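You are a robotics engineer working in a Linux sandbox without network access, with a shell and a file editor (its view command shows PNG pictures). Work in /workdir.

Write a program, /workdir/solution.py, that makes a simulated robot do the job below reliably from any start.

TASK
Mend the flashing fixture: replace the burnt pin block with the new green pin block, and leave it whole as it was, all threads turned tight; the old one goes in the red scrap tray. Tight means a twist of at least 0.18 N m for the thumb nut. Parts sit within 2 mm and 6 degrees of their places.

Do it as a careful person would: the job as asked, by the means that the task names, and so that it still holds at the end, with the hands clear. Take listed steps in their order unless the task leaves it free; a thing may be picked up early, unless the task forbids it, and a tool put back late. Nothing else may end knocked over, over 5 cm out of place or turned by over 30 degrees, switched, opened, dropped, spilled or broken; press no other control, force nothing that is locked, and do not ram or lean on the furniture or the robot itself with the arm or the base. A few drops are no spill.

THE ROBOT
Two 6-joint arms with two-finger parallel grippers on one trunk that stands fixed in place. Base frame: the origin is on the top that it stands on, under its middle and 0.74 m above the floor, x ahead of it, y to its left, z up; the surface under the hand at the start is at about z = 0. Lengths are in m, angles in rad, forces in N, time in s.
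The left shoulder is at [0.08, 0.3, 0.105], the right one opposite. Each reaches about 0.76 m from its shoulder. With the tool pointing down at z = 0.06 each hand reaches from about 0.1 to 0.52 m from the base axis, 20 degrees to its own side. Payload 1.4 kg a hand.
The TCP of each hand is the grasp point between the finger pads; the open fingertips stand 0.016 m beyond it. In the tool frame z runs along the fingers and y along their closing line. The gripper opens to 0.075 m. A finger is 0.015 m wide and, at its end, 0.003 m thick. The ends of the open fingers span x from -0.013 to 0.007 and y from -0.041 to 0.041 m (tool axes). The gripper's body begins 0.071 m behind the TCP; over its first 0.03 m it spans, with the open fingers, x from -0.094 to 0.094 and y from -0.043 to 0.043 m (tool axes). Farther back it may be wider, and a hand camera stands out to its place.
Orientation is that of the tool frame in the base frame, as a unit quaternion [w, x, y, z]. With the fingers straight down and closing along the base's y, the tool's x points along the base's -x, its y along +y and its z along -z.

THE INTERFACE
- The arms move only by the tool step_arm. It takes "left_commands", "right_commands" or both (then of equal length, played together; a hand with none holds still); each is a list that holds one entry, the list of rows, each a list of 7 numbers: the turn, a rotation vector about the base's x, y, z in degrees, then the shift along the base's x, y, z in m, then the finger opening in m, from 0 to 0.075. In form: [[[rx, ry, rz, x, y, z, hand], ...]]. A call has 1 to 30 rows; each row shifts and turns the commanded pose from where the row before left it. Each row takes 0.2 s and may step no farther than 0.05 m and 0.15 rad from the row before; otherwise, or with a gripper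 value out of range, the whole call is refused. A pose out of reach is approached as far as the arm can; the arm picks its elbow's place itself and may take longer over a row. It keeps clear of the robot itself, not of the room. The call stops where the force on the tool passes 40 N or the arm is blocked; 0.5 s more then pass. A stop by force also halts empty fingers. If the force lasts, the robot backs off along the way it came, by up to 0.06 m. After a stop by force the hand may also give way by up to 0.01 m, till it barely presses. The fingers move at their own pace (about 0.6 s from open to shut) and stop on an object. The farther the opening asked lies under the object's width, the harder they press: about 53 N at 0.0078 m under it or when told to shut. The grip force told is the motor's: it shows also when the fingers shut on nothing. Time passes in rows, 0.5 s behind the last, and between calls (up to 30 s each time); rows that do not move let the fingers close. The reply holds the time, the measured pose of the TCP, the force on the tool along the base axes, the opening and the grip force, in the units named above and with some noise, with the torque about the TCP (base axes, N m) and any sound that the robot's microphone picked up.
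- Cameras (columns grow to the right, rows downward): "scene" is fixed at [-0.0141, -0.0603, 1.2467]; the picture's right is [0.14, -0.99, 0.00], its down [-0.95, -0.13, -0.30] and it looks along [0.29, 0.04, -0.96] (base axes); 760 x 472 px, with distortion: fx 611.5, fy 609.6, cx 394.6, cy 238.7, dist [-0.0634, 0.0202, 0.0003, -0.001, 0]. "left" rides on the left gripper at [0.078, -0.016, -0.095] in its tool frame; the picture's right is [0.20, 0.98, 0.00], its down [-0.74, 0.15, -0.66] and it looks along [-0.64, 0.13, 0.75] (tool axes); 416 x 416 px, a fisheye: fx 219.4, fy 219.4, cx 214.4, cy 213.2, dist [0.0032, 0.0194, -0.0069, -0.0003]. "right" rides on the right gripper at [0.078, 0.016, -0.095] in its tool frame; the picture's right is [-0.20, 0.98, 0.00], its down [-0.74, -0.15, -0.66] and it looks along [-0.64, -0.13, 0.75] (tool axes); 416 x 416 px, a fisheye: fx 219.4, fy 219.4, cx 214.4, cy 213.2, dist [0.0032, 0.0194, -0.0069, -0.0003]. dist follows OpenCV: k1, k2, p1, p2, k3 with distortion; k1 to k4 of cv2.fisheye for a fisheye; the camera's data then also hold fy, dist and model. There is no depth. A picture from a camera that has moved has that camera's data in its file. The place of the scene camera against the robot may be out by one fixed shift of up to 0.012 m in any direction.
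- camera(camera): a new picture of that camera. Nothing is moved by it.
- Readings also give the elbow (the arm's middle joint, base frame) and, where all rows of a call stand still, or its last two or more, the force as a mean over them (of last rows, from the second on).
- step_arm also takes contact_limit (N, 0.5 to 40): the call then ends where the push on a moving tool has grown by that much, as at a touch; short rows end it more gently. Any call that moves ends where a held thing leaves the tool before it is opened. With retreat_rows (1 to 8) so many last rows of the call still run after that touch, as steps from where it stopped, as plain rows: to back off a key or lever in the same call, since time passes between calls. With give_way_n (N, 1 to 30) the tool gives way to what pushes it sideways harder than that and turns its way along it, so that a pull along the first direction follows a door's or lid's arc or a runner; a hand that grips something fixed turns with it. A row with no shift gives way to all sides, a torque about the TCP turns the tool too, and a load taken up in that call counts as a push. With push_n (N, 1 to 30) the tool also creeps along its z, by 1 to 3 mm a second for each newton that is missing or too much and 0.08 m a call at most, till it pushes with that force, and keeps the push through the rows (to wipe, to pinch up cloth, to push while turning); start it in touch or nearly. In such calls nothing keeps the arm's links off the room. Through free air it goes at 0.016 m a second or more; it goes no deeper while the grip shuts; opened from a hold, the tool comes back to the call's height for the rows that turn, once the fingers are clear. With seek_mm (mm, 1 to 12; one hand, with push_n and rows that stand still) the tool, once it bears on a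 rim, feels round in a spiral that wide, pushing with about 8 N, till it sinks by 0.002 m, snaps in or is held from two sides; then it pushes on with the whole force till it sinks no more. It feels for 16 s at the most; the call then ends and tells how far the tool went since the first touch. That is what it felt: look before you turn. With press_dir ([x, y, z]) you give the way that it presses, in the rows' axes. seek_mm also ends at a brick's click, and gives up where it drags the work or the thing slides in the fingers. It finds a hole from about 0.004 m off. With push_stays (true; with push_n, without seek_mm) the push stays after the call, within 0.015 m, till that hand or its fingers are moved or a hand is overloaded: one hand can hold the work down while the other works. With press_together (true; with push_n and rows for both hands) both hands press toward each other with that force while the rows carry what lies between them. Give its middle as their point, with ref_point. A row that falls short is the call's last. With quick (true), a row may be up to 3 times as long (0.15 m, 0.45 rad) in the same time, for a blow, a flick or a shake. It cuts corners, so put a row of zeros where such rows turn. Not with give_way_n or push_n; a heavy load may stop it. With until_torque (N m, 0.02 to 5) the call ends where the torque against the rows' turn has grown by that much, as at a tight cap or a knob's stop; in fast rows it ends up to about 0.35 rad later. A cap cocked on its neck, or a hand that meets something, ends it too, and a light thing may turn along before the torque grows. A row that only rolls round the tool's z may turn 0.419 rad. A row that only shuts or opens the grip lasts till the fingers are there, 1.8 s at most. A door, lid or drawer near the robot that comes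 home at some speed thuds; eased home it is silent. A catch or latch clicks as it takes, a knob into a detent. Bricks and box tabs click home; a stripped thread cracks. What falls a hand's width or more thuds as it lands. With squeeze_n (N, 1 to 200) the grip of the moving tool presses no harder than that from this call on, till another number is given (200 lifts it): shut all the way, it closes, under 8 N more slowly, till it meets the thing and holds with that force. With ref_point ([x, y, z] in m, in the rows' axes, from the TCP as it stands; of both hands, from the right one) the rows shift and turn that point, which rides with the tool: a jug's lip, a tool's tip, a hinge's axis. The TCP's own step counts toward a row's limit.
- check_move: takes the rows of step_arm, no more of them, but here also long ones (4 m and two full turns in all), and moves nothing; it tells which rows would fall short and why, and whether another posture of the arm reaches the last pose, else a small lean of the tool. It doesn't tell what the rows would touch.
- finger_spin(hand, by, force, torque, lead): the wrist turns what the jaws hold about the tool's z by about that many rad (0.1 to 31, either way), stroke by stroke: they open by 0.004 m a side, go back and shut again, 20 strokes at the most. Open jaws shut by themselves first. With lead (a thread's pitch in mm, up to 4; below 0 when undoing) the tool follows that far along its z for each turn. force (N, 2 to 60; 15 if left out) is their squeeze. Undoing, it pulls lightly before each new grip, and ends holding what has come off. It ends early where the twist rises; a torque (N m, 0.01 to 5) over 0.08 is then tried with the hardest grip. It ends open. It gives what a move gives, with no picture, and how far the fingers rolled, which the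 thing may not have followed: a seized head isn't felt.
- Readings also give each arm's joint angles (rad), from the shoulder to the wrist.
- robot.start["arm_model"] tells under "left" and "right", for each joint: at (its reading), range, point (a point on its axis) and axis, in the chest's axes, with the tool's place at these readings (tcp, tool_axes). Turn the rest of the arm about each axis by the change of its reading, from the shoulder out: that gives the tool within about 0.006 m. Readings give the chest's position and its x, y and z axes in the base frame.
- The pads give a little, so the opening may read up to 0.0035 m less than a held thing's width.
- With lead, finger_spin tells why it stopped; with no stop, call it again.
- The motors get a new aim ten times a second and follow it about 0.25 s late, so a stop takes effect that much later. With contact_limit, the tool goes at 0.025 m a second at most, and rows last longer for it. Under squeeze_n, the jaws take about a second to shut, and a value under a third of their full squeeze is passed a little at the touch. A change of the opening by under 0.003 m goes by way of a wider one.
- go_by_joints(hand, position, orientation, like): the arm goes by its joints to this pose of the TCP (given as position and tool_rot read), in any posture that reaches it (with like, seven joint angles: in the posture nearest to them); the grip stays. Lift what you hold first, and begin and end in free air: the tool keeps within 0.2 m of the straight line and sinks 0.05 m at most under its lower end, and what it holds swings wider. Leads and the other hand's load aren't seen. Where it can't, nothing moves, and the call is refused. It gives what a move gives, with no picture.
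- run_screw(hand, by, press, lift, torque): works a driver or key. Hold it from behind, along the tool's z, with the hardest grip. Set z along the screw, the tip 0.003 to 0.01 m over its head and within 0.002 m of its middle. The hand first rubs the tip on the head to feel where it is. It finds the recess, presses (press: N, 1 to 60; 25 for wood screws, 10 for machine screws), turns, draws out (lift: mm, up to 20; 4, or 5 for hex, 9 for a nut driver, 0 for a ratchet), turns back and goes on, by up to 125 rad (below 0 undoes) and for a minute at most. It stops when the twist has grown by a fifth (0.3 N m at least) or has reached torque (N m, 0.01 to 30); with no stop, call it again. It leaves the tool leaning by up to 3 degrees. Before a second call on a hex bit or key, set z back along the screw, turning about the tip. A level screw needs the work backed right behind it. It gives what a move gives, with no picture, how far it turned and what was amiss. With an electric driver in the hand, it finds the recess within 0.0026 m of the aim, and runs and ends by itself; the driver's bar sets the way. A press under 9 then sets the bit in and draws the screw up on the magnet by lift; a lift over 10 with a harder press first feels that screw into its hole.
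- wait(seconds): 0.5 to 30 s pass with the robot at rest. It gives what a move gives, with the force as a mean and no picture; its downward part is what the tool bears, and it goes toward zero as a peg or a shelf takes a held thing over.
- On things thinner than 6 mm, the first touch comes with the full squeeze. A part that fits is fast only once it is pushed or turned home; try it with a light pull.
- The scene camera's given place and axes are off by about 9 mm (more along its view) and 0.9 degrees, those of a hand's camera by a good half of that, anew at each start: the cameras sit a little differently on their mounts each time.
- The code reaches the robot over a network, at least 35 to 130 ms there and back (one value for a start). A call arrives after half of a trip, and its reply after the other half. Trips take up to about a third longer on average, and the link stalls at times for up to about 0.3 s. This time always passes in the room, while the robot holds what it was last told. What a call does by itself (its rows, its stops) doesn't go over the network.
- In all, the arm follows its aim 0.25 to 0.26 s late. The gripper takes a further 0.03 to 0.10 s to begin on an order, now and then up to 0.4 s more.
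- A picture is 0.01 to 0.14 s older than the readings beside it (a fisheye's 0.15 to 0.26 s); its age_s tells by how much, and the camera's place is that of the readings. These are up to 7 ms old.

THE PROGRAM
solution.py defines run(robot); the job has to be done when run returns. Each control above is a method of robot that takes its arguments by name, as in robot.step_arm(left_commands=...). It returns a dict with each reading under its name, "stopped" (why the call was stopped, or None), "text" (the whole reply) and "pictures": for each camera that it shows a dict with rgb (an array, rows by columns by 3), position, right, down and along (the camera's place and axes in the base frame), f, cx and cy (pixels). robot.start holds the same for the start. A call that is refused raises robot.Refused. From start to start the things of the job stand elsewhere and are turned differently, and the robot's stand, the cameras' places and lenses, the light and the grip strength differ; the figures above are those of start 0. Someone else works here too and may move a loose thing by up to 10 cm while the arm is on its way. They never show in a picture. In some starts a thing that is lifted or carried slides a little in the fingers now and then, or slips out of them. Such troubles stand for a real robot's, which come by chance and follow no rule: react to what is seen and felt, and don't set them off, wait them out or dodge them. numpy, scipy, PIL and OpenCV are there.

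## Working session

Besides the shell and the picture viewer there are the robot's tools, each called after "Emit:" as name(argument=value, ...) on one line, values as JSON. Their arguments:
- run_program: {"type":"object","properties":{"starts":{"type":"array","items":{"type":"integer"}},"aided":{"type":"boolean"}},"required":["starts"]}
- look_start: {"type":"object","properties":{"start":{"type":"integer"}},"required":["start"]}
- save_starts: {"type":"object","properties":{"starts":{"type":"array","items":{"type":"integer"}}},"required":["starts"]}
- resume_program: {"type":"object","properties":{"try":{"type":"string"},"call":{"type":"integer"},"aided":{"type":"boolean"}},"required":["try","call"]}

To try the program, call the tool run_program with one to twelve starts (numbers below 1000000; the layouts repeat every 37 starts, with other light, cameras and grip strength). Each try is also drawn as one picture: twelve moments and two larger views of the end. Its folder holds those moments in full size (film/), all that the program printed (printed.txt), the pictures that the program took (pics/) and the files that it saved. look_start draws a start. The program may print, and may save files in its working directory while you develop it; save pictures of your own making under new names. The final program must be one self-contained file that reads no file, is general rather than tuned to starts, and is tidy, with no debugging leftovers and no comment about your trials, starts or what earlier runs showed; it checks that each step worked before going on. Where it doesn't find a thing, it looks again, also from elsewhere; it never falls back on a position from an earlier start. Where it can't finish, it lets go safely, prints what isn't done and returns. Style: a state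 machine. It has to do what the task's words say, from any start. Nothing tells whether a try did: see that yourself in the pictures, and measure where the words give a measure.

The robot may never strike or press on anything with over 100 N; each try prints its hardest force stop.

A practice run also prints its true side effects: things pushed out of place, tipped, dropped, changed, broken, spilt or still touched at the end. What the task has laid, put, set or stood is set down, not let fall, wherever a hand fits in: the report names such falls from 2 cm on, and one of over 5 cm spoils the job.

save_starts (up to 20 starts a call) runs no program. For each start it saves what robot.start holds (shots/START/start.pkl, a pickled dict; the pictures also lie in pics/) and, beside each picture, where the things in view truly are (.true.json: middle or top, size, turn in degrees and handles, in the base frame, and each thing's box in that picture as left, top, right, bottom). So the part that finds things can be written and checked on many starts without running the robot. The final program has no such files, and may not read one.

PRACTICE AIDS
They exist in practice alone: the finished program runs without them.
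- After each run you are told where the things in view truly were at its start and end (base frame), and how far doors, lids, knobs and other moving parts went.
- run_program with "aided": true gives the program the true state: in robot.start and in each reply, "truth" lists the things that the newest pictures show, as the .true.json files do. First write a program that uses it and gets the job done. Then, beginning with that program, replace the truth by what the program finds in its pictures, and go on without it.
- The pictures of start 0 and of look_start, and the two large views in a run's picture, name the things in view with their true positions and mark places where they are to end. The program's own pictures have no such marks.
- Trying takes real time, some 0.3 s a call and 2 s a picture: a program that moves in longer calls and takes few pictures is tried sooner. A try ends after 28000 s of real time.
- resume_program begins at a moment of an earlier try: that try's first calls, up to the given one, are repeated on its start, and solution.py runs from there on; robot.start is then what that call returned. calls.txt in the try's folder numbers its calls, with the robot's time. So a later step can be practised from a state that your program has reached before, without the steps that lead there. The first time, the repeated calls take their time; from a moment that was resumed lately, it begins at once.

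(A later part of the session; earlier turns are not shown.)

```bash
cd /workdir && cat dev/src/c_pictures.py
```

```text
# ---------------------------------------------------------------- pictures

# Hue angle, its tolerance and the least saturation, in white-balanced log colour.
HUES = {"blue": (140, 45, 0.12), "tan": (-75, 35, 0.2), "brass": (-70, 35, 0.2),
        "tape": (-78, 30, 0.4), "brown": (-60, 40, 0.15), "red": (-5, 35, 0.35), "green": (-150, 35, 0.3)}
CELL = 0.002
BENCH_CELLS = np.stack(np.meshgrid(np.arange(0.06, 0.56, CELL), np.arange(-0.44, 0.44, CELL), [0.0],
                                   indexing="ij"), -1)[:, :, 0]


class Picture:
    """One picture with its lens, balanced on the grey of the bench mat."""

    def __init__(self, shot):
        self.rgb = np.asarray(shot["rgb"])
        self.size = np.array(self.rgb.shape[1::-1])
        self.focal = np.array([shot["f"], shot.get("fy", shot["f"])])
        self.centre = np.array([shot["cx"], shot["cy"]])
        self.dist = np.array(shot.get("dist", np.zeros(5)), float)
        self.fisheye = shot.get("model") == "fisheye"
        self.told = pose(shot["position"],
                         squared_up(np.column_stack([shot["right"], shot["down"], shot["along"]])))
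        self.camera = self.told
        self.pixels = np.stack(np.meshgrid(*map(np.arange, self.size)), -1)
        self.clear = ((self.pixels > 1) & (self.pixels < self.size - 2)).all(-1)
        if self.fisheye:
            self.clear &= norm(self.pixels - self.centre) < 1.04 * self.focal[0]
        self.image = self.rgb.astype(np.float32) / self.mat_colour().astype(np.float32)
        logs = np.log(cv2.GaussianBlur(self.image, (0, 0), 0.7) + 0.06)
        self.chroma = logs[..., [0, 2]] - logs[..., 1:2]
        self.maps = {}
        self.carried = []  # the load in the fingers, as (shape, frame)
        self.oriented = False  # whether the camera's place was checked on the fixture

    def mat_colour(self):
        pixels = self.pixels[::4, ::4][self.clear[::4, ::4]]
        spots = self.on_plane(pixels, 0.0)
        colours = cv2.blur(self.rgb, (3, 3))[pixels[:, 1], pixels[:, 0]] + 1.0
        keep = ((spots[:, 0] > 0) & (spots[:, 0] < 0.43) & (np.abs(spots[:, 1]) < 0.45)
                & (colours.min(1) > 45) & (colours.max(1) < 245))
        colours = colours[keep] if keep.sum() > 50 else colours
        chroma = np.log(colours[:, [0, 2]] / colours[:, 1:2])
        mode = np.median(chroma, 0)
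        for width in (0.2, 0.1, 0.05):
            weights = np.exp(-0.5 * (norm(chroma - mode) / width) ** 2) + 1e-9
            mode = np.average(chroma, 0, weights)
        return np.average(colours[:, 1], 0, weights) * np.exp([mode[0], 0, mode[1]])

    def project(self, points):
        """Pixels of points given in the camera's frame."""
        x, y, z, k = points[..., 0], points[..., 1], points[..., 2], self.dist
        if self.fisheye:
            radius = np.hypot(x, y) + 1e-12
            angle = np.minimum(np.arctan2(radius, z), 1.5)
            q = angle * angle
            gain = angle * (1 + q * (k[0] + q * (k[1] + q * (k[2] + q * k[3])))) / radius
            return np.stack([x * gain, y * gain], -1) * self.focal + self.centre
        x, y = x / z, y / z
        q = x * x + y * y
        gain = 1 + q * (k[0] + q * (k[1] + q * k[4]))
        return np.stack([x * gain + 2 * k[2] * x * y + k[3] * (q + 2 * x * x),
                         y * gain + 2 * k[3] * x * y + k[2] * (q + 2 * y * y)], -1) * self.focal + self.centre

    def where(self, points):
        """Pixels of points given on the bench."""
        return self.project(apply(inv(self.camera), points))

    def on_plane(self, pixels, z):
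        """Where the rays through these pixels meet the level plane at height z."""
        aim = goal = (pixels - self.centre) / self.focal
        for _ in range(6):
            angle = norm(aim)[..., None]
            rays = np.concatenate([unit(aim) * np.sin(angle), np.cos(angle)] if self.fisheye
                                  else [aim, np.ones_like(angle)], -1)
            aim = aim + goal - (self.project(rays) - self.centre) / self.focal
        rays = rays @ self.camera[:3, :3].T
        return self.camera[:3, 3] + rays * (z - self.camera[2, 3]) / np.minimum(rays[..., 2:], -1e-3)

    def mask_hand(self, mount, opening):
        """Leave out the pixels that the hand covers."""
        covered = np.zeros(self.clear.shape, np.uint8)
        for side in (-1, 1):
            pixels = self.project(apply(inv(mount), finger_edges(FINGER[:, 0], opening, side)))
            for k in range(len(FINGER) - 1):
                corners = np.round(pixels[:, k:k + 2].reshape(-1, 2)).astype(np.int32)
                cv2.fillConvexPoly(covered, cv2.convexHull(corners), 1)
        body = [[FINGER_NEAR, y, -0.058] for y in np.linspace(-0.2, 0.2, 21)]
        line = self.project(apply(inv(mount), body))
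        line = np.vstack([line, [[2000, 2000], [-2000, 2000]]])
        cv2.fillPoly(covered, [np.round(line).astype(np.int32)], 1)
        self.clear &= cv2.dilate(covered, np.ones((3, 3))) == 0

    def hue(self, name):
        """How surely each pixel has this colour, from 0 to 1."""
        if name not in self.maps:
            if name == "white":
                least = self.image.min(2)
                sure = (np.clip((least / (cv2.GaussianBlur(least, (0, 0), 15) + 0.02) - 1.05) / 0.25, 0, 1)
                        * np.clip(2 - norm(self.chroma) / 0.15, 0, 1))
            elif name == "not blue":
                sure = 1 - self.hue("blue")
            else:
                middle, tolerance, least = HUES[name]
                off = np.abs(wrap(np.arctan2(self.chroma[..., 1], self.chroma[..., 0]) / DEG - middle, 360))
                sure = np.clip((tolerance - off) / 15 + 0.5, 0, 1) * np.clip(norm(self.chroma) / least - 0.5, 0, 1)
            if name == "brass":
                sure = np.maximum(sure, np.clip((self.rgb[..., :2].min(-1) - 225.0) / 20, 0, 1))
            self.maps[name] = sure.astype(np.float32)
        return self.maps[name]

    def sees(self, pixels):
        index = np.clip(np.round(pixels), 0, self.size - 1).astype(int)
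        return self.clear[index[..., 1], index[..., 0]]


def sample(image, pixels):
    pixels = np.clip(pixels, -1, 5000).astype(np.float32)
    return cv2.remap(image, pixels[..., 0], pixels[..., 1], cv2.INTER_LINEAR, borderMode=cv2.BORDER_REPLICATE)


def hidden(eye, points, parts, skip=None):
    """Which points lie behind one of the parts, given as (shape, frame)."""
    result = np.zeros(len(points), bool)
    for shape, frame in parts:
        back = inv(frame)
        for solid in shape:
            if solid is not skip:
                result |= solid.hides(apply(back, eye), apply(back, points), 0.0008)
    return result


def outline(eye, parts, others=()):
    """Edge points of the parts that can be seen from eye, with their colours."""
    found = []
    for index, (shape, frame) in enumerate(parts):
        rest = list(parts[:index]) + list(parts[index + 1:]) + list(others)
        for solid in shape:
            if solid.hue:
                points, along, out, rim = solid.edges(apply(inv(frame), eye))
                points = apply(frame, points)
                ahead = points + unit(eye - points) * 0.003
                keep = ~(hidden(eye, ahead, rest) | hidden(eye, ahead, [(shape, frame)], solid))
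                found.append((points[keep], along[keep] @ frame[:3, :3].T, out[keep] @ frame[:3, :3].T,
                              rim[keep], np.full(keep.sum(), solid.hue)))
    return [np.concatenate(column) for column in zip(*found)]


def across(picture, frame, points, along, out):
    """Pixels of edge points, and their outward normals in the picture."""
    pixels = picture.project(apply(frame, points))
    tangent = picture.project(apply(frame, points + along * 1e-4)) - pixels
    normals = unit(tangent[:, ::-1] * [-1, 1])
    outward = picture.project(apply(frame, points + out * 1e-4)) - pixels
    return pixels, normals * np.where((normals * outward).sum(1) < 0, -1, 1)[:, None]


def best_peaks(offsets, slope, merit, reach):
    """The best peak of each profile of slopes, to a fraction of a pixel, and its score."""
    middle = slope[:, 6:-6]
    score = merit * (middle >= slope[:, 5:-7]) * (middle > slope[:, 7:-5]) * (middle > 0.02)
    score = score * np.minimum(middle / 0.15, 1) * np.exp(-0.5 * (offsets[6:-6] / reach) ** 2)
    rows, best = np.arange(len(score)), score.argmax(1)
    a, b, c = (slope[rows, best + k] for k in (5, 6, 7))
    fraction = np.clip(0.25 * (a - c) / np.minimum(a - 2 * b + c, -1e-9), -0.5, 0.5)
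    return offsets[best + 6] + fraction, score[rows, best]


def find_edges(picture, pixels, normals, rim, hues, reach):
    """How far along its normal each edge really lies, and how well it shows."""
    offsets = np.arange(-reach - 3, reach + 3.01, 0.5)
    lines = pixels[:, None] + offsets[:, None] * normals[:, None]
    change = gaussian_filter1d(sample(picture.image, lines), 1.2, axis=1, order=1) * 2
    light = change.mean(2)
    slope = np.sqrt(light ** 2 + 3 * ((change - light[..., None]) ** 2).mean(2))
    own = np.zeros(slope.shape)
    for hue in set(hues):
        own[hues == hue] = sample(picture.hue(hue), lines[hues == hue])
    inside, outside = (own[:, 2:-10] + own[:, 3:-9]) / 2, (own[:, 10:-2] + own[:, 9:-3]) / 2
    merit = (0.1 + inside) * np.where(rim[:, None], 1.15 - outside, 0.5 * (0.15 + outside))
    return best_peaks(offsets, slope, merit * picture.sees(lines[:, 2:-10]) * picture.sees(lines[:, 10:-2]), reach)


def adjust(picture, place, step, prior, points, normals, goal, score, reach):
    """Robust least squares on the step that brings the points onto their edges."""
    def errors(x):
        return (picture.project(apply(place(x), points)) * normals).sum(1) - goal

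    error = errors(step)
    slopes = np.column_stack([(errors(step + 1e-5 * axis) - error) / 1e-5 for axis in np.eye(6)])
    stiffness = np.linalg.inv(prior)
    for width in reach * np.array([1, 0.6, 0.4, 0.3, 0.25, 0.25]):
        weights = np.minimum(3 * score, 1) / (1 + (error / width) ** 2) ** 2 / (0.5 * reach ** 2)
        information = slopes.T @ (slopes * weights[:, None]) + stiffness
        step = step - np.linalg.solve(information, slopes.T @ (weights * error) + stiffness @ step)
        error = errors(step)
    return step, np.linalg.inv(information), (np.abs(error) < 1) & (score > 0.05)


class Fit:
    """The step, within the prior, that lays the parts' edges on those of the picture.

    place(step) is the parts' frame in the camera's. quality is the share of the outline in
    view that was met, count the number of its points.
    """

    def __init__(self, picture, place, prior, parts, others=(), step=None, reaches=(6, 4, 3, 2, 2)):
        self.step = np.zeros(6) if step is None else step
        self.covariance, self.quality, self.count = prior, 0.0, 0
        for reach in reaches:
            frame = place(self.step)
            points, along, out, rim, hues = outline(inv(frame)[:3, 3], parts, others)
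            pixels, normals = across(picture, frame, points, along, out)
            keep = (picture.sees(pixels + 2 * normals) & picture.sees(pixels - 2 * normals) & (rim | (reach <= 3)))
            points, pixels, normals, rim, hues = (x[keep] for x in (points, pixels, normals, rim, hues))
            if rim.sum() < 10:
                self.quality, self.count = 0.0, 0
                return
            shift, score = find_edges(picture, pixels, normals, rim, hues, reach)
            self.step, self.covariance, met = adjust(picture, place, self.step, prior, points, normals,
                                                     (pixels * normals).sum(1) + shift, score, reach)
            self.quality, self.count = met[rim].mean(), int(rim.sum())
        self.pixels, self.met = picture.project(apply(place(self.step), points)), met


def best_fit(picture, place, prior, parts, others, guess):
    """The fit from the expected place or, if that is poor, the best of several; guess() gives a step."""
    fit = Fit(picture, place, prior, parts, others)
    if fit.quality < 0.8:
        fit = max(fit, Fit(picture, place, prior, parts, others, guess()), key=lambda f: f.quality)
    if 0.3 < fit.quality < 0.88:
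        nudges = 0.002 * np.vstack([np.eye(6)[:2], -np.eye(6)[:2]])
        fit = max(fit, *(Fit(picture, place, prior, parts, others, fit.step + nudge, (2, 2, 2)) for nudge in nudges),
                  key=lambda f: f.quality)
    return fit


def search(picture, frame, parts, reach, yaws, others=(), grain=0.002):
    """The place near frame, on its level, where the parts' colours fit best: score and frame."""
    ticks = np.arange(-reach, reach + 1e-6, grain)
    shifts = np.array([[x, y, 0] for x in ticks for y in ticks])
    eye, best = picture.camera[:3, 3], (-1.0, frame)
    for yaw in yaws:
        turned = moved(frame, np.r_[0, 0, 0, UP * yaw])
        points, _, out, rim, hues = outline(eye, [(shape, turned @ at) for shape, at in parts], others)
        total, count = np.zeros(len(shifts)), np.zeros(len(shifts))
        for hue in set(hues[rim]):
            pick = np.flatnonzero(rim & (hues == hue))[::max(1, rim.sum() // 60)]
            inner, outer = (picture.where(points[pick] + side * 1.2 * grain * out[pick] + shifts[:, None])
                            for side in (-1, 1))
            seen = picture.sees(inner) & picture.sees(outer)
            total += (seen * (sample(picture.hue(hue), inner) - sample(picture.hue(hue), outer))).sum(1)
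            count += (0.25 + 0.75 * seen).sum(1)
        scores = total / np.maximum(count, 1)
        if scores.max() > best[0]:
            best = (scores.max(), pose(shifts[scores.argmax()]) @ turned)
    return best


def blobs(picture, hue, z, least, most, others=()):
    """Middles of the patches of this colour over the bench whose area (m²) lies in the range."""
    cells = BENCH_CELLS + UP * z
    pixels = picture.where(cells)
    patch = (sample(picture.hue(hue), pixels) > 0.5) & picture.sees(pixels)
    patch[patch] = ~hidden(picture.camera[:3, 3], cells[patch], others)
    patch = cv2.morphologyEx(patch.astype(np.uint8), cv2.MORPH_OPEN, np.ones((2, 2)))
    _, _, stats, middles = cv2.connectedComponentsWithStats(patch)
    return [cells[0, 0] + CELL * np.array([middles[k, 1], middles[k, 0], 0])
            for k in np.argsort(-stats[:, 4]) if k and least < stats[k, 4] * CELL ** 2 < most]


def bare_cells(picture, others):
    """Which cells of the bench the picture shows, and which of them are bare mat."""
    eye, pixels = picture.camera[:3, 3], picture.where(BENCH_CELLS)
    seen = picture.sees(pixels) & (norm(BENCH_CELLS - eye) < 1.8 * eye[2])
    seen[seen] = ~hidden(eye, BENCH_CELLS[seen], others)
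    light = sample(cv2.GaussianBlur(picture.image.mean(2), (0, 0), 0.7), pixels)
    around = cv2.medianBlur(np.clip(light * 100, 0, 255).astype(np.uint8), 21) / 100
    return seen, ((norm(sample(picture.chroma, pixels)) < 0.16) & (light > 0.3)
                  & (light < 1.35 * around) & (light > 0.6 * around))


def fit_mount(picture, mount, opening):
    """The camera's true place in the tool frame, from the fingers' outline; None if unclear."""
    def place(x):
        return inv(mount) @ moved(np.eye(4), x)

    heights = np.arange(0.015, -0.04, -0.002)
    points, along, out = [], [], []
    for side in (-1, 1):
        edges, beyond = finger_edges(heights, opening, side), finger_edges(heights + 1e-4, opening, side)
        for k, sign in ((0, 1), (2, -1)):
            points += list(edges[k])
            along += list(unit(beyond[k] - edges[k]))
            out += [[0, side * sign, 0]] * len(heights)
        points += [[FINGER_NEAR, side * (opening / 2 + 0.0012), FINGER_TIP]] * 4
        along += [[0, 1, 0]] * 4
        out += [[0, 0, 1]] * 4
    points, along, out = np.array(points), np.array(along), np.array(out)
    grey, step = picture.image.mean(2), np.zeros(6)
    for reach in (30, 20, 12, 8, 5, 3, 2, 2):
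        pixels, normals = across(picture, place(step), points, along, out)
        offsets = np.arange(-reach - 3, reach + 3.01, 0.5)
        lines = sample(grey, pixels[:, None] + offsets[:, None] * normals[:, None])
        slope = gaussian_filter1d(lines, 1.2, axis=1, order=1) * 2
        shift, score = best_peaks(offsets, slope, np.clip((0.8 - lines[:, 1:-11]) / 0.3, 0, 1), reach)
        step, _, met = adjust(picture, place, step, spread(6, 6, 6, 0.3, 0.3, 0.3), points, normals,
                              (pixels * normals).sum(1) + shift, score, reach)
    return inv(place(step)) if met.mean() > 0.7 else None
```

```bash
cd /workdir && cat dev/src/d_arm.py
```

```text
# ---------------------------------------------------------------- arms

class Chain:
    """Kinematics of one arm, in the base frame."""

    def __init__(self, start, hand):
        model = start["arm_model"][hand]
        chest = pose(start["chest position"], squared_up(np.array(start["chest axes"]).T))
        used = norm(np.array(model["axis"])) > 0.5
        self.zero, self.limits = np.array(model["at"])[used], np.array(model["range"])[used]
        self.points = apply(chest, np.array(model["point"])[used])
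        self.axes = unit(np.array(model["axis"])[used] @ chest[:3, :3].T)
        self.tool = chest @ pose(model["tcp"], squared_up(np.array(model["tool_axes"]).T))

    def forward(self, joints):
        """The tool's frame and its Jacobian."""
        frame, axes, points = np.eye(4), [], []
        for point, axis, turn in zip(self.points, self.axes, rot(self.axes * (joints - self.zero)[:, None])):
            axes.append(frame[:3, :3] @ axis)
            points.append(apply(frame, point))
            frame = frame @ pose(point - turn @ point, turn)
        frame = frame @ self.tool
        return frame, np.vstack([np.cross(axes, frame[:3, 3] - np.array(points)).T, np.array(axes).T])

    def bearing(self, position):
        way = position[:2] - self.points[0, :2]
        return np.arctan2(way[1], way[0])

    def heading(self, tool):
        """The tool's turn about the vertical, counted so that the wrist never has to pass its stop."""
        bearing = self.bearing(tool[:3, 3])
        return bearing + wrap(yaw_of(tool[:3, :3] @ DOWN) - bearing)

    def between(self, start, goal, pace, turn):
        """Tool frames from start to goal, at most pace and turn apart."""
        ends = []
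        for frame in (start, goal):
            yaw = self.heading(frame)
            ends.append(np.r_[frame[:3, 3], yaw, rotvec(frame[:3, :3] @ DOWN @ rot_z(-yaw))])
        way = ends[1] - ends[0]
        count = int(np.ceil(max(norm(way[:3]) / pace, (abs(way[3]) + norm(way[4:])) / turn, 1)))
        return [pose(x[:3], rot(x[4:]) @ rot_z(x[3]) @ DOWN) for x in np.linspace(*ends, count + 1)]

    def solve(self, tool):
        """Joint angles for this tool frame, and whether they reach it."""
        joints, bearing = self.zero.copy(), self.bearing(tool[:3, 3])
        joints[0] = bearing * self.axes[0, 2]
        joints[5] = (self.heading(tool) - bearing) * self.axes[5, 2]
        for _ in range(25):
            frame, jacobian = self.forward(joints)
            error = gap(tool, frame)
            if np.abs(error).max() < 1e-4:
                return joints, True
            step = np.linalg.solve(jacobian.T @ jacobian + 1e-5 * np.eye(6), jacobian.T @ error)
            joints = joints + step * min(1, 0.4 / np.abs(step).max())
        return joints, False

    def slack(self, tool):
        """How far the joints stay from their stops; below zero if out of reach."""
        joints, reached = self.solve(tool)
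        return min((joints - self.limits[:, 0]).min(), (self.limits[:, 1] - joints).min()) if reached else -1.0


def tool_at(position, yaw, lean=0.0):
    """A tool frame that points down, turned by yaw and leaning away from its camera by lean."""
    return pose(position, rot_z(yaw) @ rot([0, -lean, 0]) @ DOWN)


class Link:
    """The robot and its newest readings."""

    def __init__(self, robot):
        self.robot, self.reply = robot, robot.start

    def call(self, name, **arguments):
        try:
            self.reply = getattr(self.robot, name)(**arguments)
        except self.robot.Refused as refusal:
            raise Trouble(f"{name} was refused: {refusal}")
        return self.reply

    def shot(self, camera):
        return self.robot.camera(camera=camera)["pictures"][camera]


class Arm:
    """One arm. It learns from its pictures how far the true tool lies from the readings."""

    # The error is that of six joint offsets, a fixed shift, and a part that changes as it moves.
    WANDER = spread(1.8, 1.8, 1.8, 0.5, 0.5, 0.5)
    PLAY = spread(0.6, 0.6, 0.6, 0.2, 0.2, 0.2)

    def __init__(self, link, hand):
        start = link.robot.start
        self.link, self.hand = link, hand
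        self.side = 1 if hand == "left" else -1
        self.chain = Chain(start, hand)
        self.home = self.aim = self.last_look = self.reading()
        self.opening = 0.075
        self.load = self.hold = self.first_hold = None  # the part in the fingers, and its frame in the tool's
        self.mount = inv(self.reading()) @ Picture(start["pictures"][hand]).told
        self.state = np.zeros(15)
        self.doubt = np.diag(np.r_[np.array([1, 0.7, 0.7, 2.5, 2.5, 2.5]) * DEG, 0.02, 0.02, 0.003, np.zeros(6)] ** 2)
        self.doubt[9:, 9:] = self.WANDER

    def read(self, name):
        return np.array(self.link.reply[f"{self.hand}_{name}"], float)

    def reading(self):
        return pose(self.read("position"), Rotation.from_quat(np.roll(self.read("tool_rot"), -1)).as_matrix())

    def error_map(self, reading):
        jacobian = self.chain.forward(self.chain.solve(reading)[0])[1]
        return np.hstack([jacobian, np.eye(6)[:, :3], np.eye(6)])

    def kept(self, reading):
        """How much of the error seen in the last picture still holds at this reading."""
        step = gap(reading, self.last_look)
        return np.exp(-norm(step[:3]) / 0.25 - norm(step[3:]) / 2.0)

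    def error(self, reading):
        return self.error_map(reading) @ (self.state * np.repeat([1, self.kept(reading)], [9, 6]))

    def tool(self):
        """The best guess of where the tool truly is."""
        reading = self.reading()
        return moved(reading, self.error(reading))

    def reading_for(self, tool):
        reading = tool
        for _ in range(2):
            reading = moved(tool, -self.error(reading))
        return reading

    def slack(self, tool):
        return self.chain.slack(self.reading_for(tool))

    def reachable(self, tool, margin=1.5 * DEG):
        """The tool frame, leaning outward as little as is needed to reach it; None if out of reach."""
        bearing = self.chain.bearing(tool[:3, 3])
        for lean in np.r_[0:8:1.5, 9:41:3] * DEG:
            leaning = moved(tool, np.array([0, 0, 0, np.sin(bearing), -np.cos(bearing), 0]) * lean)
            if self.slack(leaning) > margin:
                return leaning
        return None

    def path(self, start, goal, turn=0.26):
        """Tool frames that it can reach, along the straight way from start to goal."""
        frames = [self.reachable(frame) for frame in self.chain.between(start, goal, 0.02, turn)]
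        if any(frame is None for frame in frames[1:]):
            raise Trouble(f"the way is out of the {self.hand} arm's reach")
        return [start] + frames[1:]

    # Looking

    def find_mount(self):
        """Measure where the camera sits, from the fingers in its picture; tells whether it could."""
        mount = fit_mount(Picture(self.link.shot(self.hand)), self.mount, float(self.read("opening")))
        if mount is not None:
            self.mount = mount
        return mount is not None

    def look(self):
        """A picture from the hand, with the camera's place as well as it is known."""
        reading, keep = self.reading(), self.kept(self.reading())
        fade = np.repeat([1, keep], [9, 6])
        self.state, self.doubt = self.state * fade, self.doubt * np.outer(fade, fade)
        self.doubt[9:, 9:] += (1 - keep ** 2) * self.WANDER + self.PLAY
        self.last_look = reading
        picture = Picture(self.link.shot(self.hand))
        picture.mask_hand(self.mount, float(self.read("opening")))
        picture.camera = self.tool() @ self.mount
        return picture

    def tool_doubt(self):
        errors = self.error_map(self.reading())
        return errors @ self.doubt @ errors.T

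    def take_bearings(self, picture, parts, others=(), least=0.55):
        """Correct the tool's place by parts whose places are known."""
        tool, prior = self.tool(), self.tool_doubt()

        def place(step):
            return inv(moved(tool, step) @ self.mount)

        def guess():
            reach, middle = np.clip(3.5 * np.sqrt(prior[0, 0] + prior[1, 1]), 0.008, 0.05), parts[0][1]
            _, seen = search(picture, middle, [(shape, inv(middle) @ at) for shape, at in parts], reach,
                             np.array([-3, 0, 3]) * DEG, others)
            return gap(middle @ inv(seen) @ tool, tool)

        fit = best_fit(picture, place, prior, parts, others, guess)
        fit.good = fit.quality >= least and fit.count >= 30
        if fit.good:
            gain = self.doubt @ self.error_map(self.reading()).T @ np.linalg.inv(prior)
            self.state = self.state + gain @ fit.step
            self.doubt = self.doubt - gain @ (prior - fit.covariance) @ gain.T
            picture.camera = self.tool() @ self.mount
        return fit

    def find_hold(self, picture):
        """Measure how the load sits in the fingers; tells whether it could."""
        def place(step):
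            return inv(self.mount) @ moved(self.first_hold, step)

        prior, parts = spread(2, 0.4, 2, 0.5, 2.5, 0.5), [(self.load.shape, np.eye(4))]
        last = gap(self.hold, self.first_hold)
        fit = Fit(picture, place, prior, parts, step=last, reaches=(4, 3, 2, 2))
        if fit.quality < 0.8:
            slides = [np.array([x, 0, z, 0, pivot * DEG, 0]) for x in (-0.004, 0, 0.004)
                      for z in (0, 0.004) for pivot in (-8, 0, 8)]
            other = max((Fit(picture, place, 4 * prior, parts, step=last + slide) for slide in slides),
                        key=lambda f: f.quality)
            if other.quality > fit.quality + 0.1:
                fit = other
        if fit.quality >= 0.6:
            self.hold = moved(self.first_hold, fit.step)
        return fit.quality >= 0.6

    def carried(self):
        """The load as a list of (shape, frame)."""
        return [(self.load.shape, self.tool() @ self.hold)] if self.load else []

    # Moving

    def call(self, name, **arguments):
        reply = self.link.call(name, **arguments)
        if self.load and self.read("opening") < self.load.width - 0.006:
            self.load.frame, self.load, self.aim = self.tool() @ self.hold, None, self.reading()
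            raise Trouble("it slipped out of the fingers")
        return reply

    def play(self, steps, **options):
        """Run rows, given as steps; returns why they ended early, or None."""
        for first in range(0, len(steps), 30):
            rows = [[*map(float, step[3:] / DEG), *map(float, step[:3]), float(self.opening)]
                    for step in steps[first:first + 30]]
            reply = self.call("step_arm", **{f"{self.hand}_commands": [rows]}, **options)
            if reply["stopped"] or "out of reach" in reply["text"]:
                self.aim = self.reading()
                return reply["stopped"] or "out of reach"
            for step in steps[first:first + 30]:
                self.aim = moved(self.aim, step)
        return None

    def steps(self, readings, pace):
        frames = [frame for a, b in zip([self.aim] + readings, readings)
                  for frame in self.chain.between(a, b, pace, min(0.13, 8 * pace))[1:]]
        return [gap(after, before) for before, after in zip([self.aim] + frames, frames)]

    def try_move(self, *tools, pace=0.025, **options):
        """Go through these true tool frames; returns why it ended early, or None."""
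        return self.play(self.steps([self.reading_for(tool) for tool in tools], pace) + [np.zeros(6)], **options)

    def move(self, *tools, **options):
        why = self.try_move(*tools, **options)
        if why:
            raise Trouble(f"the {self.hand} arm did not get through: {why}")

    def roll(self, start, end, **options):
        """Wait for the fingers to get to their opening, then turn briskly on the spot."""
        readings = [self.reading_for(frame) for frame in self.path(start, end, 0.35)[1:]]
        steps = [gap(after, before) for before, after in zip([self.aim] + readings, readings)]
        why = self.play([np.zeros(6), *steps, np.zeros(6)], quick=True, **options)
        if why:
            raise Trouble(f"the {self.hand} wrist did not get round: {why}")

    def settle(self, tool, within=0.0006):
        """Work the tool onto this frame against the joints' friction."""
        goal = self.reading_for(tool)
        for _ in range(5):
            error = gap(goal, self.reading())
            if norm(error[:3]) < within and norm(error[3:5]) < DEG and abs(error[5]) < 0.4 * DEG:
                break
            self.play(self.steps([moved(self.aim, 0.7 * error)], 0.01))
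        self.aim = goal

    def lower(self, tool, expected):
        """Go down towards this frame till the tool bears on something; tells whether it does.

        Friction can pass for a touch, so one above the expected height must take a harder push.
        """
        limit = 4
        for _ in range(12):
            before = self.tool()[2, 3]
            why = self.try_move(tool, pace=0.002, contact_limit=limit)
            if why == "out of reach":
                raise Trouble(f"the {self.hand} arm cannot reach down there")
            if not why:
                return False
            if before - self.tool()[2, 3] < 0.0007:
                if before < expected or limit > 12:
                    break
                limit += 3
        return True

    def draw(self, tool):
        """Pull the load up to this frame; tells whether it came."""
        for _ in range(6):
            before = self.tool()[2, 3]
            if not self.try_move(*self.path(self.tool(), tool)[1:], pace=0.004, contact_limit=14):
                return True
            if self.tool()[2, 3] - before < 0.001:
                break
        return False

    def seek(self, width):
        """Feel round for a hole, pressing down lightly."""
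        self.play([np.zeros(6)] * 10, push_n=6, seek_mm=width, press_dir=[0, 0, -1])
        self.aim = self.reading()

    def spin(self, angle, **options):
        """Turn a nut stroke by stroke, clockwise from above; the reply."""
        reply = self.call("finger_spin", hand=self.hand, by=angle, force=25, lead=float(np.sign(angle)), **options)
        self.aim, self.opening = self.reading(), min(float(self.read("opening")), 0.075)
        return reply

    def open(self, opening):
        self.load, self.opening = None, min(opening, 0.075)
        self.play([np.zeros(6)] * 3)

    def take(self, part, hold):
        """Shut the fingers on the part."""
        self.opening = 0.0
        self.play([np.zeros(6)] * 6, squeeze_n=part.squeeze)
        opening = self.read("opening")
        if not -0.004 < opening - part.width < 0.002:
            self.open(part.opening)
            raise Trouble(f"the fingers shut to {opening:.4f} m")
        self.load, self.hold, self.first_hold = part, hold, hold
```

```bash
cd /workdir && cat dev/src/e_bench.py
```

```text
# ---------------------------------------------------------------- the bench

class Thing:
    """Something on the bench, and its frame as last seen."""

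    def __init__(self, name, shape, period):
        self.name, self.shape = name, shape
        self.period = period * DEG  # the turn after which it looks the same; 0 if it is round
        self.frame, self.seated = None, False
        self.points = shape_points(shape)
        self.size = np.ptp(self.points, axis=0)
        self.top = self.points[:, 2].max()


class Part(Thing):
    """A piece of the fixture.

    seat is its foot in the fixture's frame, entry the foot's height where it first meets the fixture.
    The fingertips go to grip, where it measures width, with the tool turned by one of turns and
    leaning by one of leans. ledge is a level just under the grip that the fingertips can feel for.
    """

    def __init__(self, name, shape, period, seat, entry, grip, width, turns, leans=(0,), ledge=None,
                 spare=0.02, squeeze=40):
        super().__init__(name, shape, period)
        self.seat, self.entry, self.width, self.ledge, self.squeeze = pose(seat), entry, width, ledge, squeeze
        self.grips = [tool_at(grip + UP * FINGER_NEAR * abs(lean) * DEG, turn * DEG, lean * DEG)
                      @ pose(-UP * FINGER_REACH) for turn in turns for lean in leans]
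        self.opening = width + spare
        self.spot = None  # a place on the mat that is kept free for it


class Nut(Part):
    """A thumb nut. Its seat is where the thread begins; screwed home, its foot is at HOME."""

    HOME, PITCH = 0.059, 0.001

    def __init__(self, name, y):
        super().__init__(name, NUT, 0, (0, y, 0.065), STUD_TOP, (0, 0, 0.006), 0.0256, range(0, 360, 30))
        self.threaded = self.tight = True


class Bench:
    """What lies where. The fixture as the scene camera sees it anchors all frames."""

    LABEL = np.array([[x, y, 0.015] for x in (-0.0175, -0.0165) for y in np.linspace(-0.0155, -0.0095, 7)])
    TRAY_FLOOR = 0.004
    LEVELS = (0, 0.018, 0.033, 0.04, 0.059)  # the mat and the tops of base, block, plate and bridge
    LEVEL, TILTED = spread(6, 6, 1.5, 1, 1, 6), spread(4, 4, 3, 4, 4, 6)  # how a thing on the mat or fixture may lie

    def __init__(self):
        block = dict(seat=(0, 0, 0.018), entry=0.022, grip=(0, 0, 0.0085), width=0.042,
                     turns=(0, 90, 180, 270), leans=(0, -10, 10, -20, 20))
        self.old = Part("burnt pin block", OLD_BLOCK, 90, **block)
        self.new = Part("green pin block", NEW_BLOCK, 90, **block)
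        self.plate = Part("nest plate", PLATE, 180, (0, 0, 0.034), STUD_TOP, (0, 0, 0.0008), 0.05,
                          (90, 270), (0, -6, 6), ledge=0.0)
        self.board = Part("reference board", BOARD, 360, (0, 0, 0.037), 0.04, (-0.003, 0, 0.0037), 0.023,
                          (90, 270), (0, -4, 4), ledge=0.003, spare=0.008, squeeze=20)
        self.bridge = Part("red bridge", BRIDGE, 180, (0, 0, 0.04), STUD_TOP, (0, 0, 0.008), 0.022,
                           (90, 270), (0, -8, 8))
        self.nuts = [Nut("left thumb nut", STUD_Y), Nut("right thumb nut", -STUD_Y)]
        self.base, self.tray = Thing("base", BASE, 180), Thing("scrap tray", TRAY, 90)
        self.stack = [self.plate, self.board, self.bridge, *self.nuts]  # over the pin block, from the bottom up
        self.scrapped = self.label_read = False
        self.bare = np.zeros(BENCH_CELLS.shape[:2], bool)

    def seat_of(self, part):
        return self.base.frame @ part.seat

    def goals(self, part):
        """The frames that the part may end in."""
        frame = raised(self.tray.frame, self.TRAY_FLOOR) if part is self.old else self.seat_of(part)
        turns = range(0, 360, 30) if part is self.old or part in self.nuts else [0]
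        return [frame @ flat_pose(0, 0, 0, turn * DEG) for turn in turns]

    def things(self, *but):
        """All that is known to lie about, as (shape, frame)."""
        return [(thing.shape, thing.frame) for thing in (self.base, self.old, self.new, self.tray, *self.stack)
                if thing.frame is not None and thing not in but]

    def landmarks(self):
        return [self.base] + [part for part in (self.plate, self.bridge) if part.seated]

    def on_fixture(self, frame):
        return (np.abs(apply(inv(self.base.frame), frame[:3, 3])[:2]) < BASE[0].hi[:2]).all()

    # Finding things in pictures

    def find_fixture(self, picture):
        """Place the assembled fixture; tells whether it was found."""
        places = {part: flat_pose(*part.seat[:2, 3], Nut.HOME if part in self.nuts else part.seat[2, 3])
                  for part in (self.old, *self.stack)}
        parts = [(BASE, np.eye(4))] + [(part.shape, places[part]) for part in (self.plate, self.bridge, *self.nuts)]
        found = [search(picture, flat_pose(*middle[:2]), parts, 0.024, np.arange(-9, 10, 3) * DEG, grain=0.003)
                 for middle in blobs(picture, "red", 0.055, 8e-4, 6e-3)]
        score, frame = max(found, key=lambda x: x[0], default=(0, None))
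        if score < 0.45:
            return False
        fit = Fit(picture, lambda step: inv(picture.camera) @ moved(frame, step),
                  spread(5, 5, 0.01, 0.01, 0.01, 3), parts, reaches=(3, 2, 2))
        self.base.frame = levelled(moved(frame, fit.step), 0)
        for part, place in places.items():
            part.frame, part.seated = self.base.frame @ place, True
        return True

    def fit(self, picture, thing, frame, prior):
        """How well the picture shows the thing near this frame, from 0 to 1, and its frame there."""
        parts, others = [(thing.shape, np.eye(4))], self.things(thing) + picture.carried

        def guess():
            yaws = np.arange(-9, 10, 3) * DEG if thing.period else [0]
            return gap(search(picture, frame, parts, 0.012, yaws, others)[1], frame)

        fit = best_fit(picture, lambda step: inv(picture.camera) @ moved(frame, step), prior, parts,
                       [(shape, inv(frame) @ at) for shape, at in others], guess)
        return fit.quality * (fit.count >= 20), moved(frame, fit.step)

    def discover(self, picture, thing, level=0.0):
        """Where the thing seems to lie, on the mat or on this level of the fixture; or None."""
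        parts, others = [(thing.shape, np.eye(4))], self.things(thing) + picture.carried
        mark = thing.shape[0]
        area = np.prod(np.ptp(mark.samples[0], axis=0)[:2])
        grain = 0.002 if area < 0.0015 else 0.003
        yaws = np.arange(-thing.period / 2, thing.period / 2 + 1e-6, 3.2 * grain / norm(thing.size[:2]))
        last = 0.0 if thing.frame is None else yaw_of(thing.frame)
        frames = [flat_pose(*middle[:2], level, last)
                  for middle in blobs(picture, mark.hue, level + 0.7 * thing.top, 0.2 * area, 3 * area, others)]
        found = [search(picture, frame, parts, 0.012 + 0.12 * thing.size.max(), yaws, others, grain)
                 for frame in frames
                 if (self.on_fixture(frame) if level else frame[0, 3] < self.base.frame[0, 3] + 0.17)]
        score, frame = max(found, key=lambda x: x[0], default=(0, None))
        return frame if score > 0.35 else None

    def locate(self, picture, thing):
        """Update where a loose thing lies: about where it was, or else anywhere; tells whether it shows."""
        def best_of(frames):
            return max((self.fit(picture, thing, frame, self.TILTED if frame[2, 3] > 0.01 else self.LEVEL)
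                        for frame in frames if frame is not None), key=lambda x: x[0], default=(0, None))

        quality, frame = best_of(self.resting(thing))
        if quality < 0.75:
            levels = self.LEVELS if isinstance(thing, Part) else [0]
            better, elsewhere = best_of(self.discover(picture, thing, level) for level in levels)
            if better > max(quality + 0.1, 0.6):
                quality, frame = better, elsewhere
                self.label_read &= thing is not self.new
        if quality < 0.6:
            return False
        thing.frame = frame if frame[2, 3] > 0.01 else levelled(frame, self.floor(thing, frame))
        if thing is self.new and not self.label_read and norm(picture.camera[:3, 3] - frame[:3, 3]) < 0.22:
            self.read_label(picture)
        if isinstance(thing, Part):
            self.note_seat(thing)
        return True

    def floor(self, thing, frame):
        """The height of the tray's floor if the thing lies over it, else that of the mat."""
        if thing is self.tray or self.tray.frame is None:
            return 0.0
        return self.TRAY_FLOOR * (np.abs(apply(inv(self.tray.frame), frame[:3, 3])[:2]) < 0.04).all()

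    def resting(self, thing):
        """Frames in which the thing may have come to rest from where it last was."""
        frame = thing.frame
        if frame is None:
            return []
        if thing is self.tray or not self.on_fixture(frame):
            return [levelled(frame, self.floor(thing, frame))]
        seat = levelled(frame, thing.seat[2, 3])
        return [seat, frame] if norm(gap(seat, self.seat_of(thing))[:2]) < 0.006 else [frame]

    def note_seat(self, part):
        """Tell from a part's frame whether it sits in its place."""
        off = gap(part.frame, self.seat_of(part))
        turn = abs(off[5]) if part.period else 0
        part.seated = norm(off[:2]) < 0.0018 and abs(off[2]) < 0.002 and max(norm(off[3:5]), turn) < 4.5 * DEG
        if part.seated:
            part.frame = self.seat_of(part)
        if part is self.old:
            self.scrapped = part.frame[2, 3] == self.TRAY_FLOOR

    def read_label(self, picture):
        """Turn the green block's frame so that its label lies where the seated block's belongs."""
        frames = [self.new.frame @ flat_pose(0, 0, 0, k * np.pi / 2) for k in range(4)]
        pixels = picture.where(np.array([apply(turned, self.LABEL) for turned in frames]))
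        colours = sample(picture.image, pixels).mean(1)
        whiteness = np.where(picture.sees(pixels).all(1), colours[:, 0] / (colours[:, 1] + 0.05), np.nan)
        shown = np.sort(whiteness[~np.isnan(whiteness)])
        if len(shown) >= 3 and shown[-1] > shown[-2] + 0.12:
            self.new.frame, self.label_read = frames[np.nanargmax(whiteness)], True

    # Room on the mat

    def note_mat(self, picture):
        seen, bare = bare_cells(picture, self.things() + picture.carried)
        self.bare[seen] = bare[seen]

    def room(self, part):
        """For each cell, how far it lies from all that is in the part's way."""
        taken = self.things(part) + [(other.shape, other.spot) for other in self.stack
                                     if other.spot is not None and other is not part]
        free = cv2.morphologyEx(self.bare.astype(np.uint8), cv2.MORPH_CLOSE, np.ones((2, 2)))
        for shape, frame in taken:
            corners = (apply(frame, shape_points(shape)) - BENCH_CELLS[0, 0])[:, 1::-1] / CELL
            cv2.fillConvexPoly(free, cv2.convexHull(np.round(corners).astype(np.int32)), 0)
        free[BENCH_CELLS[..., 0] < 0.1] = 0
        return cv2.distanceTransform(free, cv2.DIST_L2, 5) * CELL

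    @staticmethod
    def room_at(room, part, places, yaw):
        """The least room round the part at each of these places."""
        points = places[:, None] + apply(flat_pose(0, 0, 0, yaw), part.points[::3])
        return sample(room, (points - BENCH_CELLS[0, 0])[..., 1::-1] / CELL).min(1)

    def is_free(self, part, spot):
        return self.room_at(self.room(part), part, spot[None, :3, 3], yaw_of(spot))[0] > 0.01

    def free_spots(self, part):
        """Frames on bare mat with room for the part and the fingers, the handiest first."""
        middle, room, places = self.base.frame[:3, 3], self.room(part), BENCH_CELLS[::7, ::7].reshape(-1, 3)
        places = places[norm(places - middle) < 0.27]
        spots = []
        for turn in np.arange(-180, 180, 30) * DEG:
            yaw = yaw_of(self.base.frame) + turn
            margin = self.room_at(room, part, places, yaw)
            cost = (norm(places - middle) + 8 * np.maximum(0.026 - margin, 0) + 0.015 * abs(turn)
                    + 0.5 * np.maximum(places[:, 0] - middle[0], 0))
            spots += [(cost[k], *places[k, :2], yaw) for k in np.flatnonzero(margin > 0.014)]
        return [flat_pose(x, y, 0, yaw) for _, x, y, yaw in sorted(spots)]

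    def overreach(self, points):
        """How far the points go behind the mat, where the card leans, or towards the camera's pole."""
        behind = points[:, 0] - self.base.frame[0, 3] - 0.13 - 0.7 * points[:, 2]
        return max(0.0, behind.max(), 0.075 - norm(points[:, :2] - POLE).min())
```

```bash
cd /workdir && cat dev/src/f_plan.py
```

```text
# ---------------------------------------------------------------- planning

Hold = namedtuple("Hold", "effort arm grip")  # grip is the tool's frame in the part's


class Planner:
    """Chooses arms, grips, parking spots and routes."""

    def __init__(self, bench, arms):
        self.bench, self.arms = bench, arms

    def effort(self, arm, grip, part, frame):
        """How awkward it is to hold the part like this at that frame; infinite if it cannot be done."""
        bench, tool = self.bench, frame @ grip
        seated = bench.on_fixture(frame)
        lift = part.entry + 0.003 - frame[2, 3] if seated else 0.01
        slack = arm.slack(raised(tool, lift))
        if slack < -2 * DEG or arm.slack(tool) < DEG:
            return np.inf
        points = apply(tool, hand_points(part.opening))
        room = 0.012 if seated else min(clearance(points, bench.things(part)), 0.012)
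        if room < 0.002:
            return np.inf
        return (np.exp(1 - slack / (4 * DEG)) + tilt_of(tool[:3, :3] @ DOWN) / (15 * DEG) + 0.012 / room - 1
                + 100 * bench.overreach(points))

    def holds(self, part, frames):
        """Each arm and grip with its least effort over these frames."""
        return [Hold(min(self.effort(arm, grip, part, frame) for frame in frames), arm, grip)
                for arm in self.arms for grip in part.grips]

    @staticmethod
    def easiest(holds, count=1):
        return sorted((hold for hold in holds if hold.effort < np.inf), key=lambda hold: hold.effort)[:count]

    def choose_hold(self, part, to_goal):
        """How to take the part: with a grip that also serves at its goal if there is one."""
        here = self.holds(part, [part.frame])
        there = self.holds(part, self.bench.goals(part)) if to_goal else here
        through = [a._replace(effort=a.effort + b.effort) for a, b in zip(here, there)]
        relayed = [a._replace(effort=a.effort + 3 + min(b.effort for b in there)) for a in here]
        found = self.easiest(through + relayed)
        if not found:
            raise Trouble(f"no hand can take the {part.name} to where it has to go")
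        return found[0]

    def choose_goal(self, arm, grip, part):
        """The goal frame for the part in this grip, or None if it had better be taken afresh."""
        goals = self.bench.goals(part)
        efforts = [self.effort(arm, grip, part, goal) for goal in goals]
        best = min(hold.effort for hold in self.holds(part, goals))
        return goals[np.argmin(efforts)] if min(efforts) < best + 4 else None

    def choose_spot(self, arm, grip, part):
        """A free spot where this grip can put the part down, and from which it can be taken on."""
        onward = self.easiest(self.holds(part, self.bench.goals(part)), 6)
        kept = [part.spot] if part.spot is not None and self.bench.is_free(part, part.spot) else []
        best = (np.inf, None)
        for spot in (kept + self.bench.free_spots(part))[:1500]:
            effort = self.effort(arm, grip, part, spot)
            if effort < best[0]:
                effort += min((hold.effort - onward[0].effort + self.effort(hold.arm, hold.grip, part, spot)
                               for hold in onward), default=np.inf)
                best = min(best, (effort, spot), key=lambda x: x[0])
            if best[0] < 1.5:
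                break
        if best[1] is None:
            raise Trouble(f"there is no room to put the {part.name} down")
        return best[1]

    def spinner(self, nut):
        """The arm that best reaches the nut through a whole stroke."""
        place = (self.bench.seat_of(nut) @ nut.grips[0])[:3, 3]
        return max(self.arms, key=lambda arm: arm.slack(tool_at(place, arm.chain.bearing(place))))

    def route(self, arm, goal):
        """Tool frames from where the arm is to the goal: up, across as low as is clear, and down."""
        start, others = arm.tool(), self.bench.things()
        points = hand_points(max(arm.opening, float(arm.read("opening"))))
        if arm.load:
            points = np.vstack([points, apply(arm.hold, arm.load.points)])
        for height in np.arange(max(start[2, 3], goal[2, 3]), 0.2, 0.008):
            over = [raised(frame, height - frame[2, 3]) for frame in (start, goal)]
            across = arm.path(*over)
            swept = np.vstack([apply(frame, points) for frame in across])
            if swept[:, 2].min() > 0.02 and clearance(swept[swept[:, 2] < 0.1], others) > 0.014:
                return arm.path(start, over[0])[1:] + across[1:] + arm.path(over[1], goal)[1:]
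        raise Trouble(f"the {arm.hand} arm has no clear way")
```

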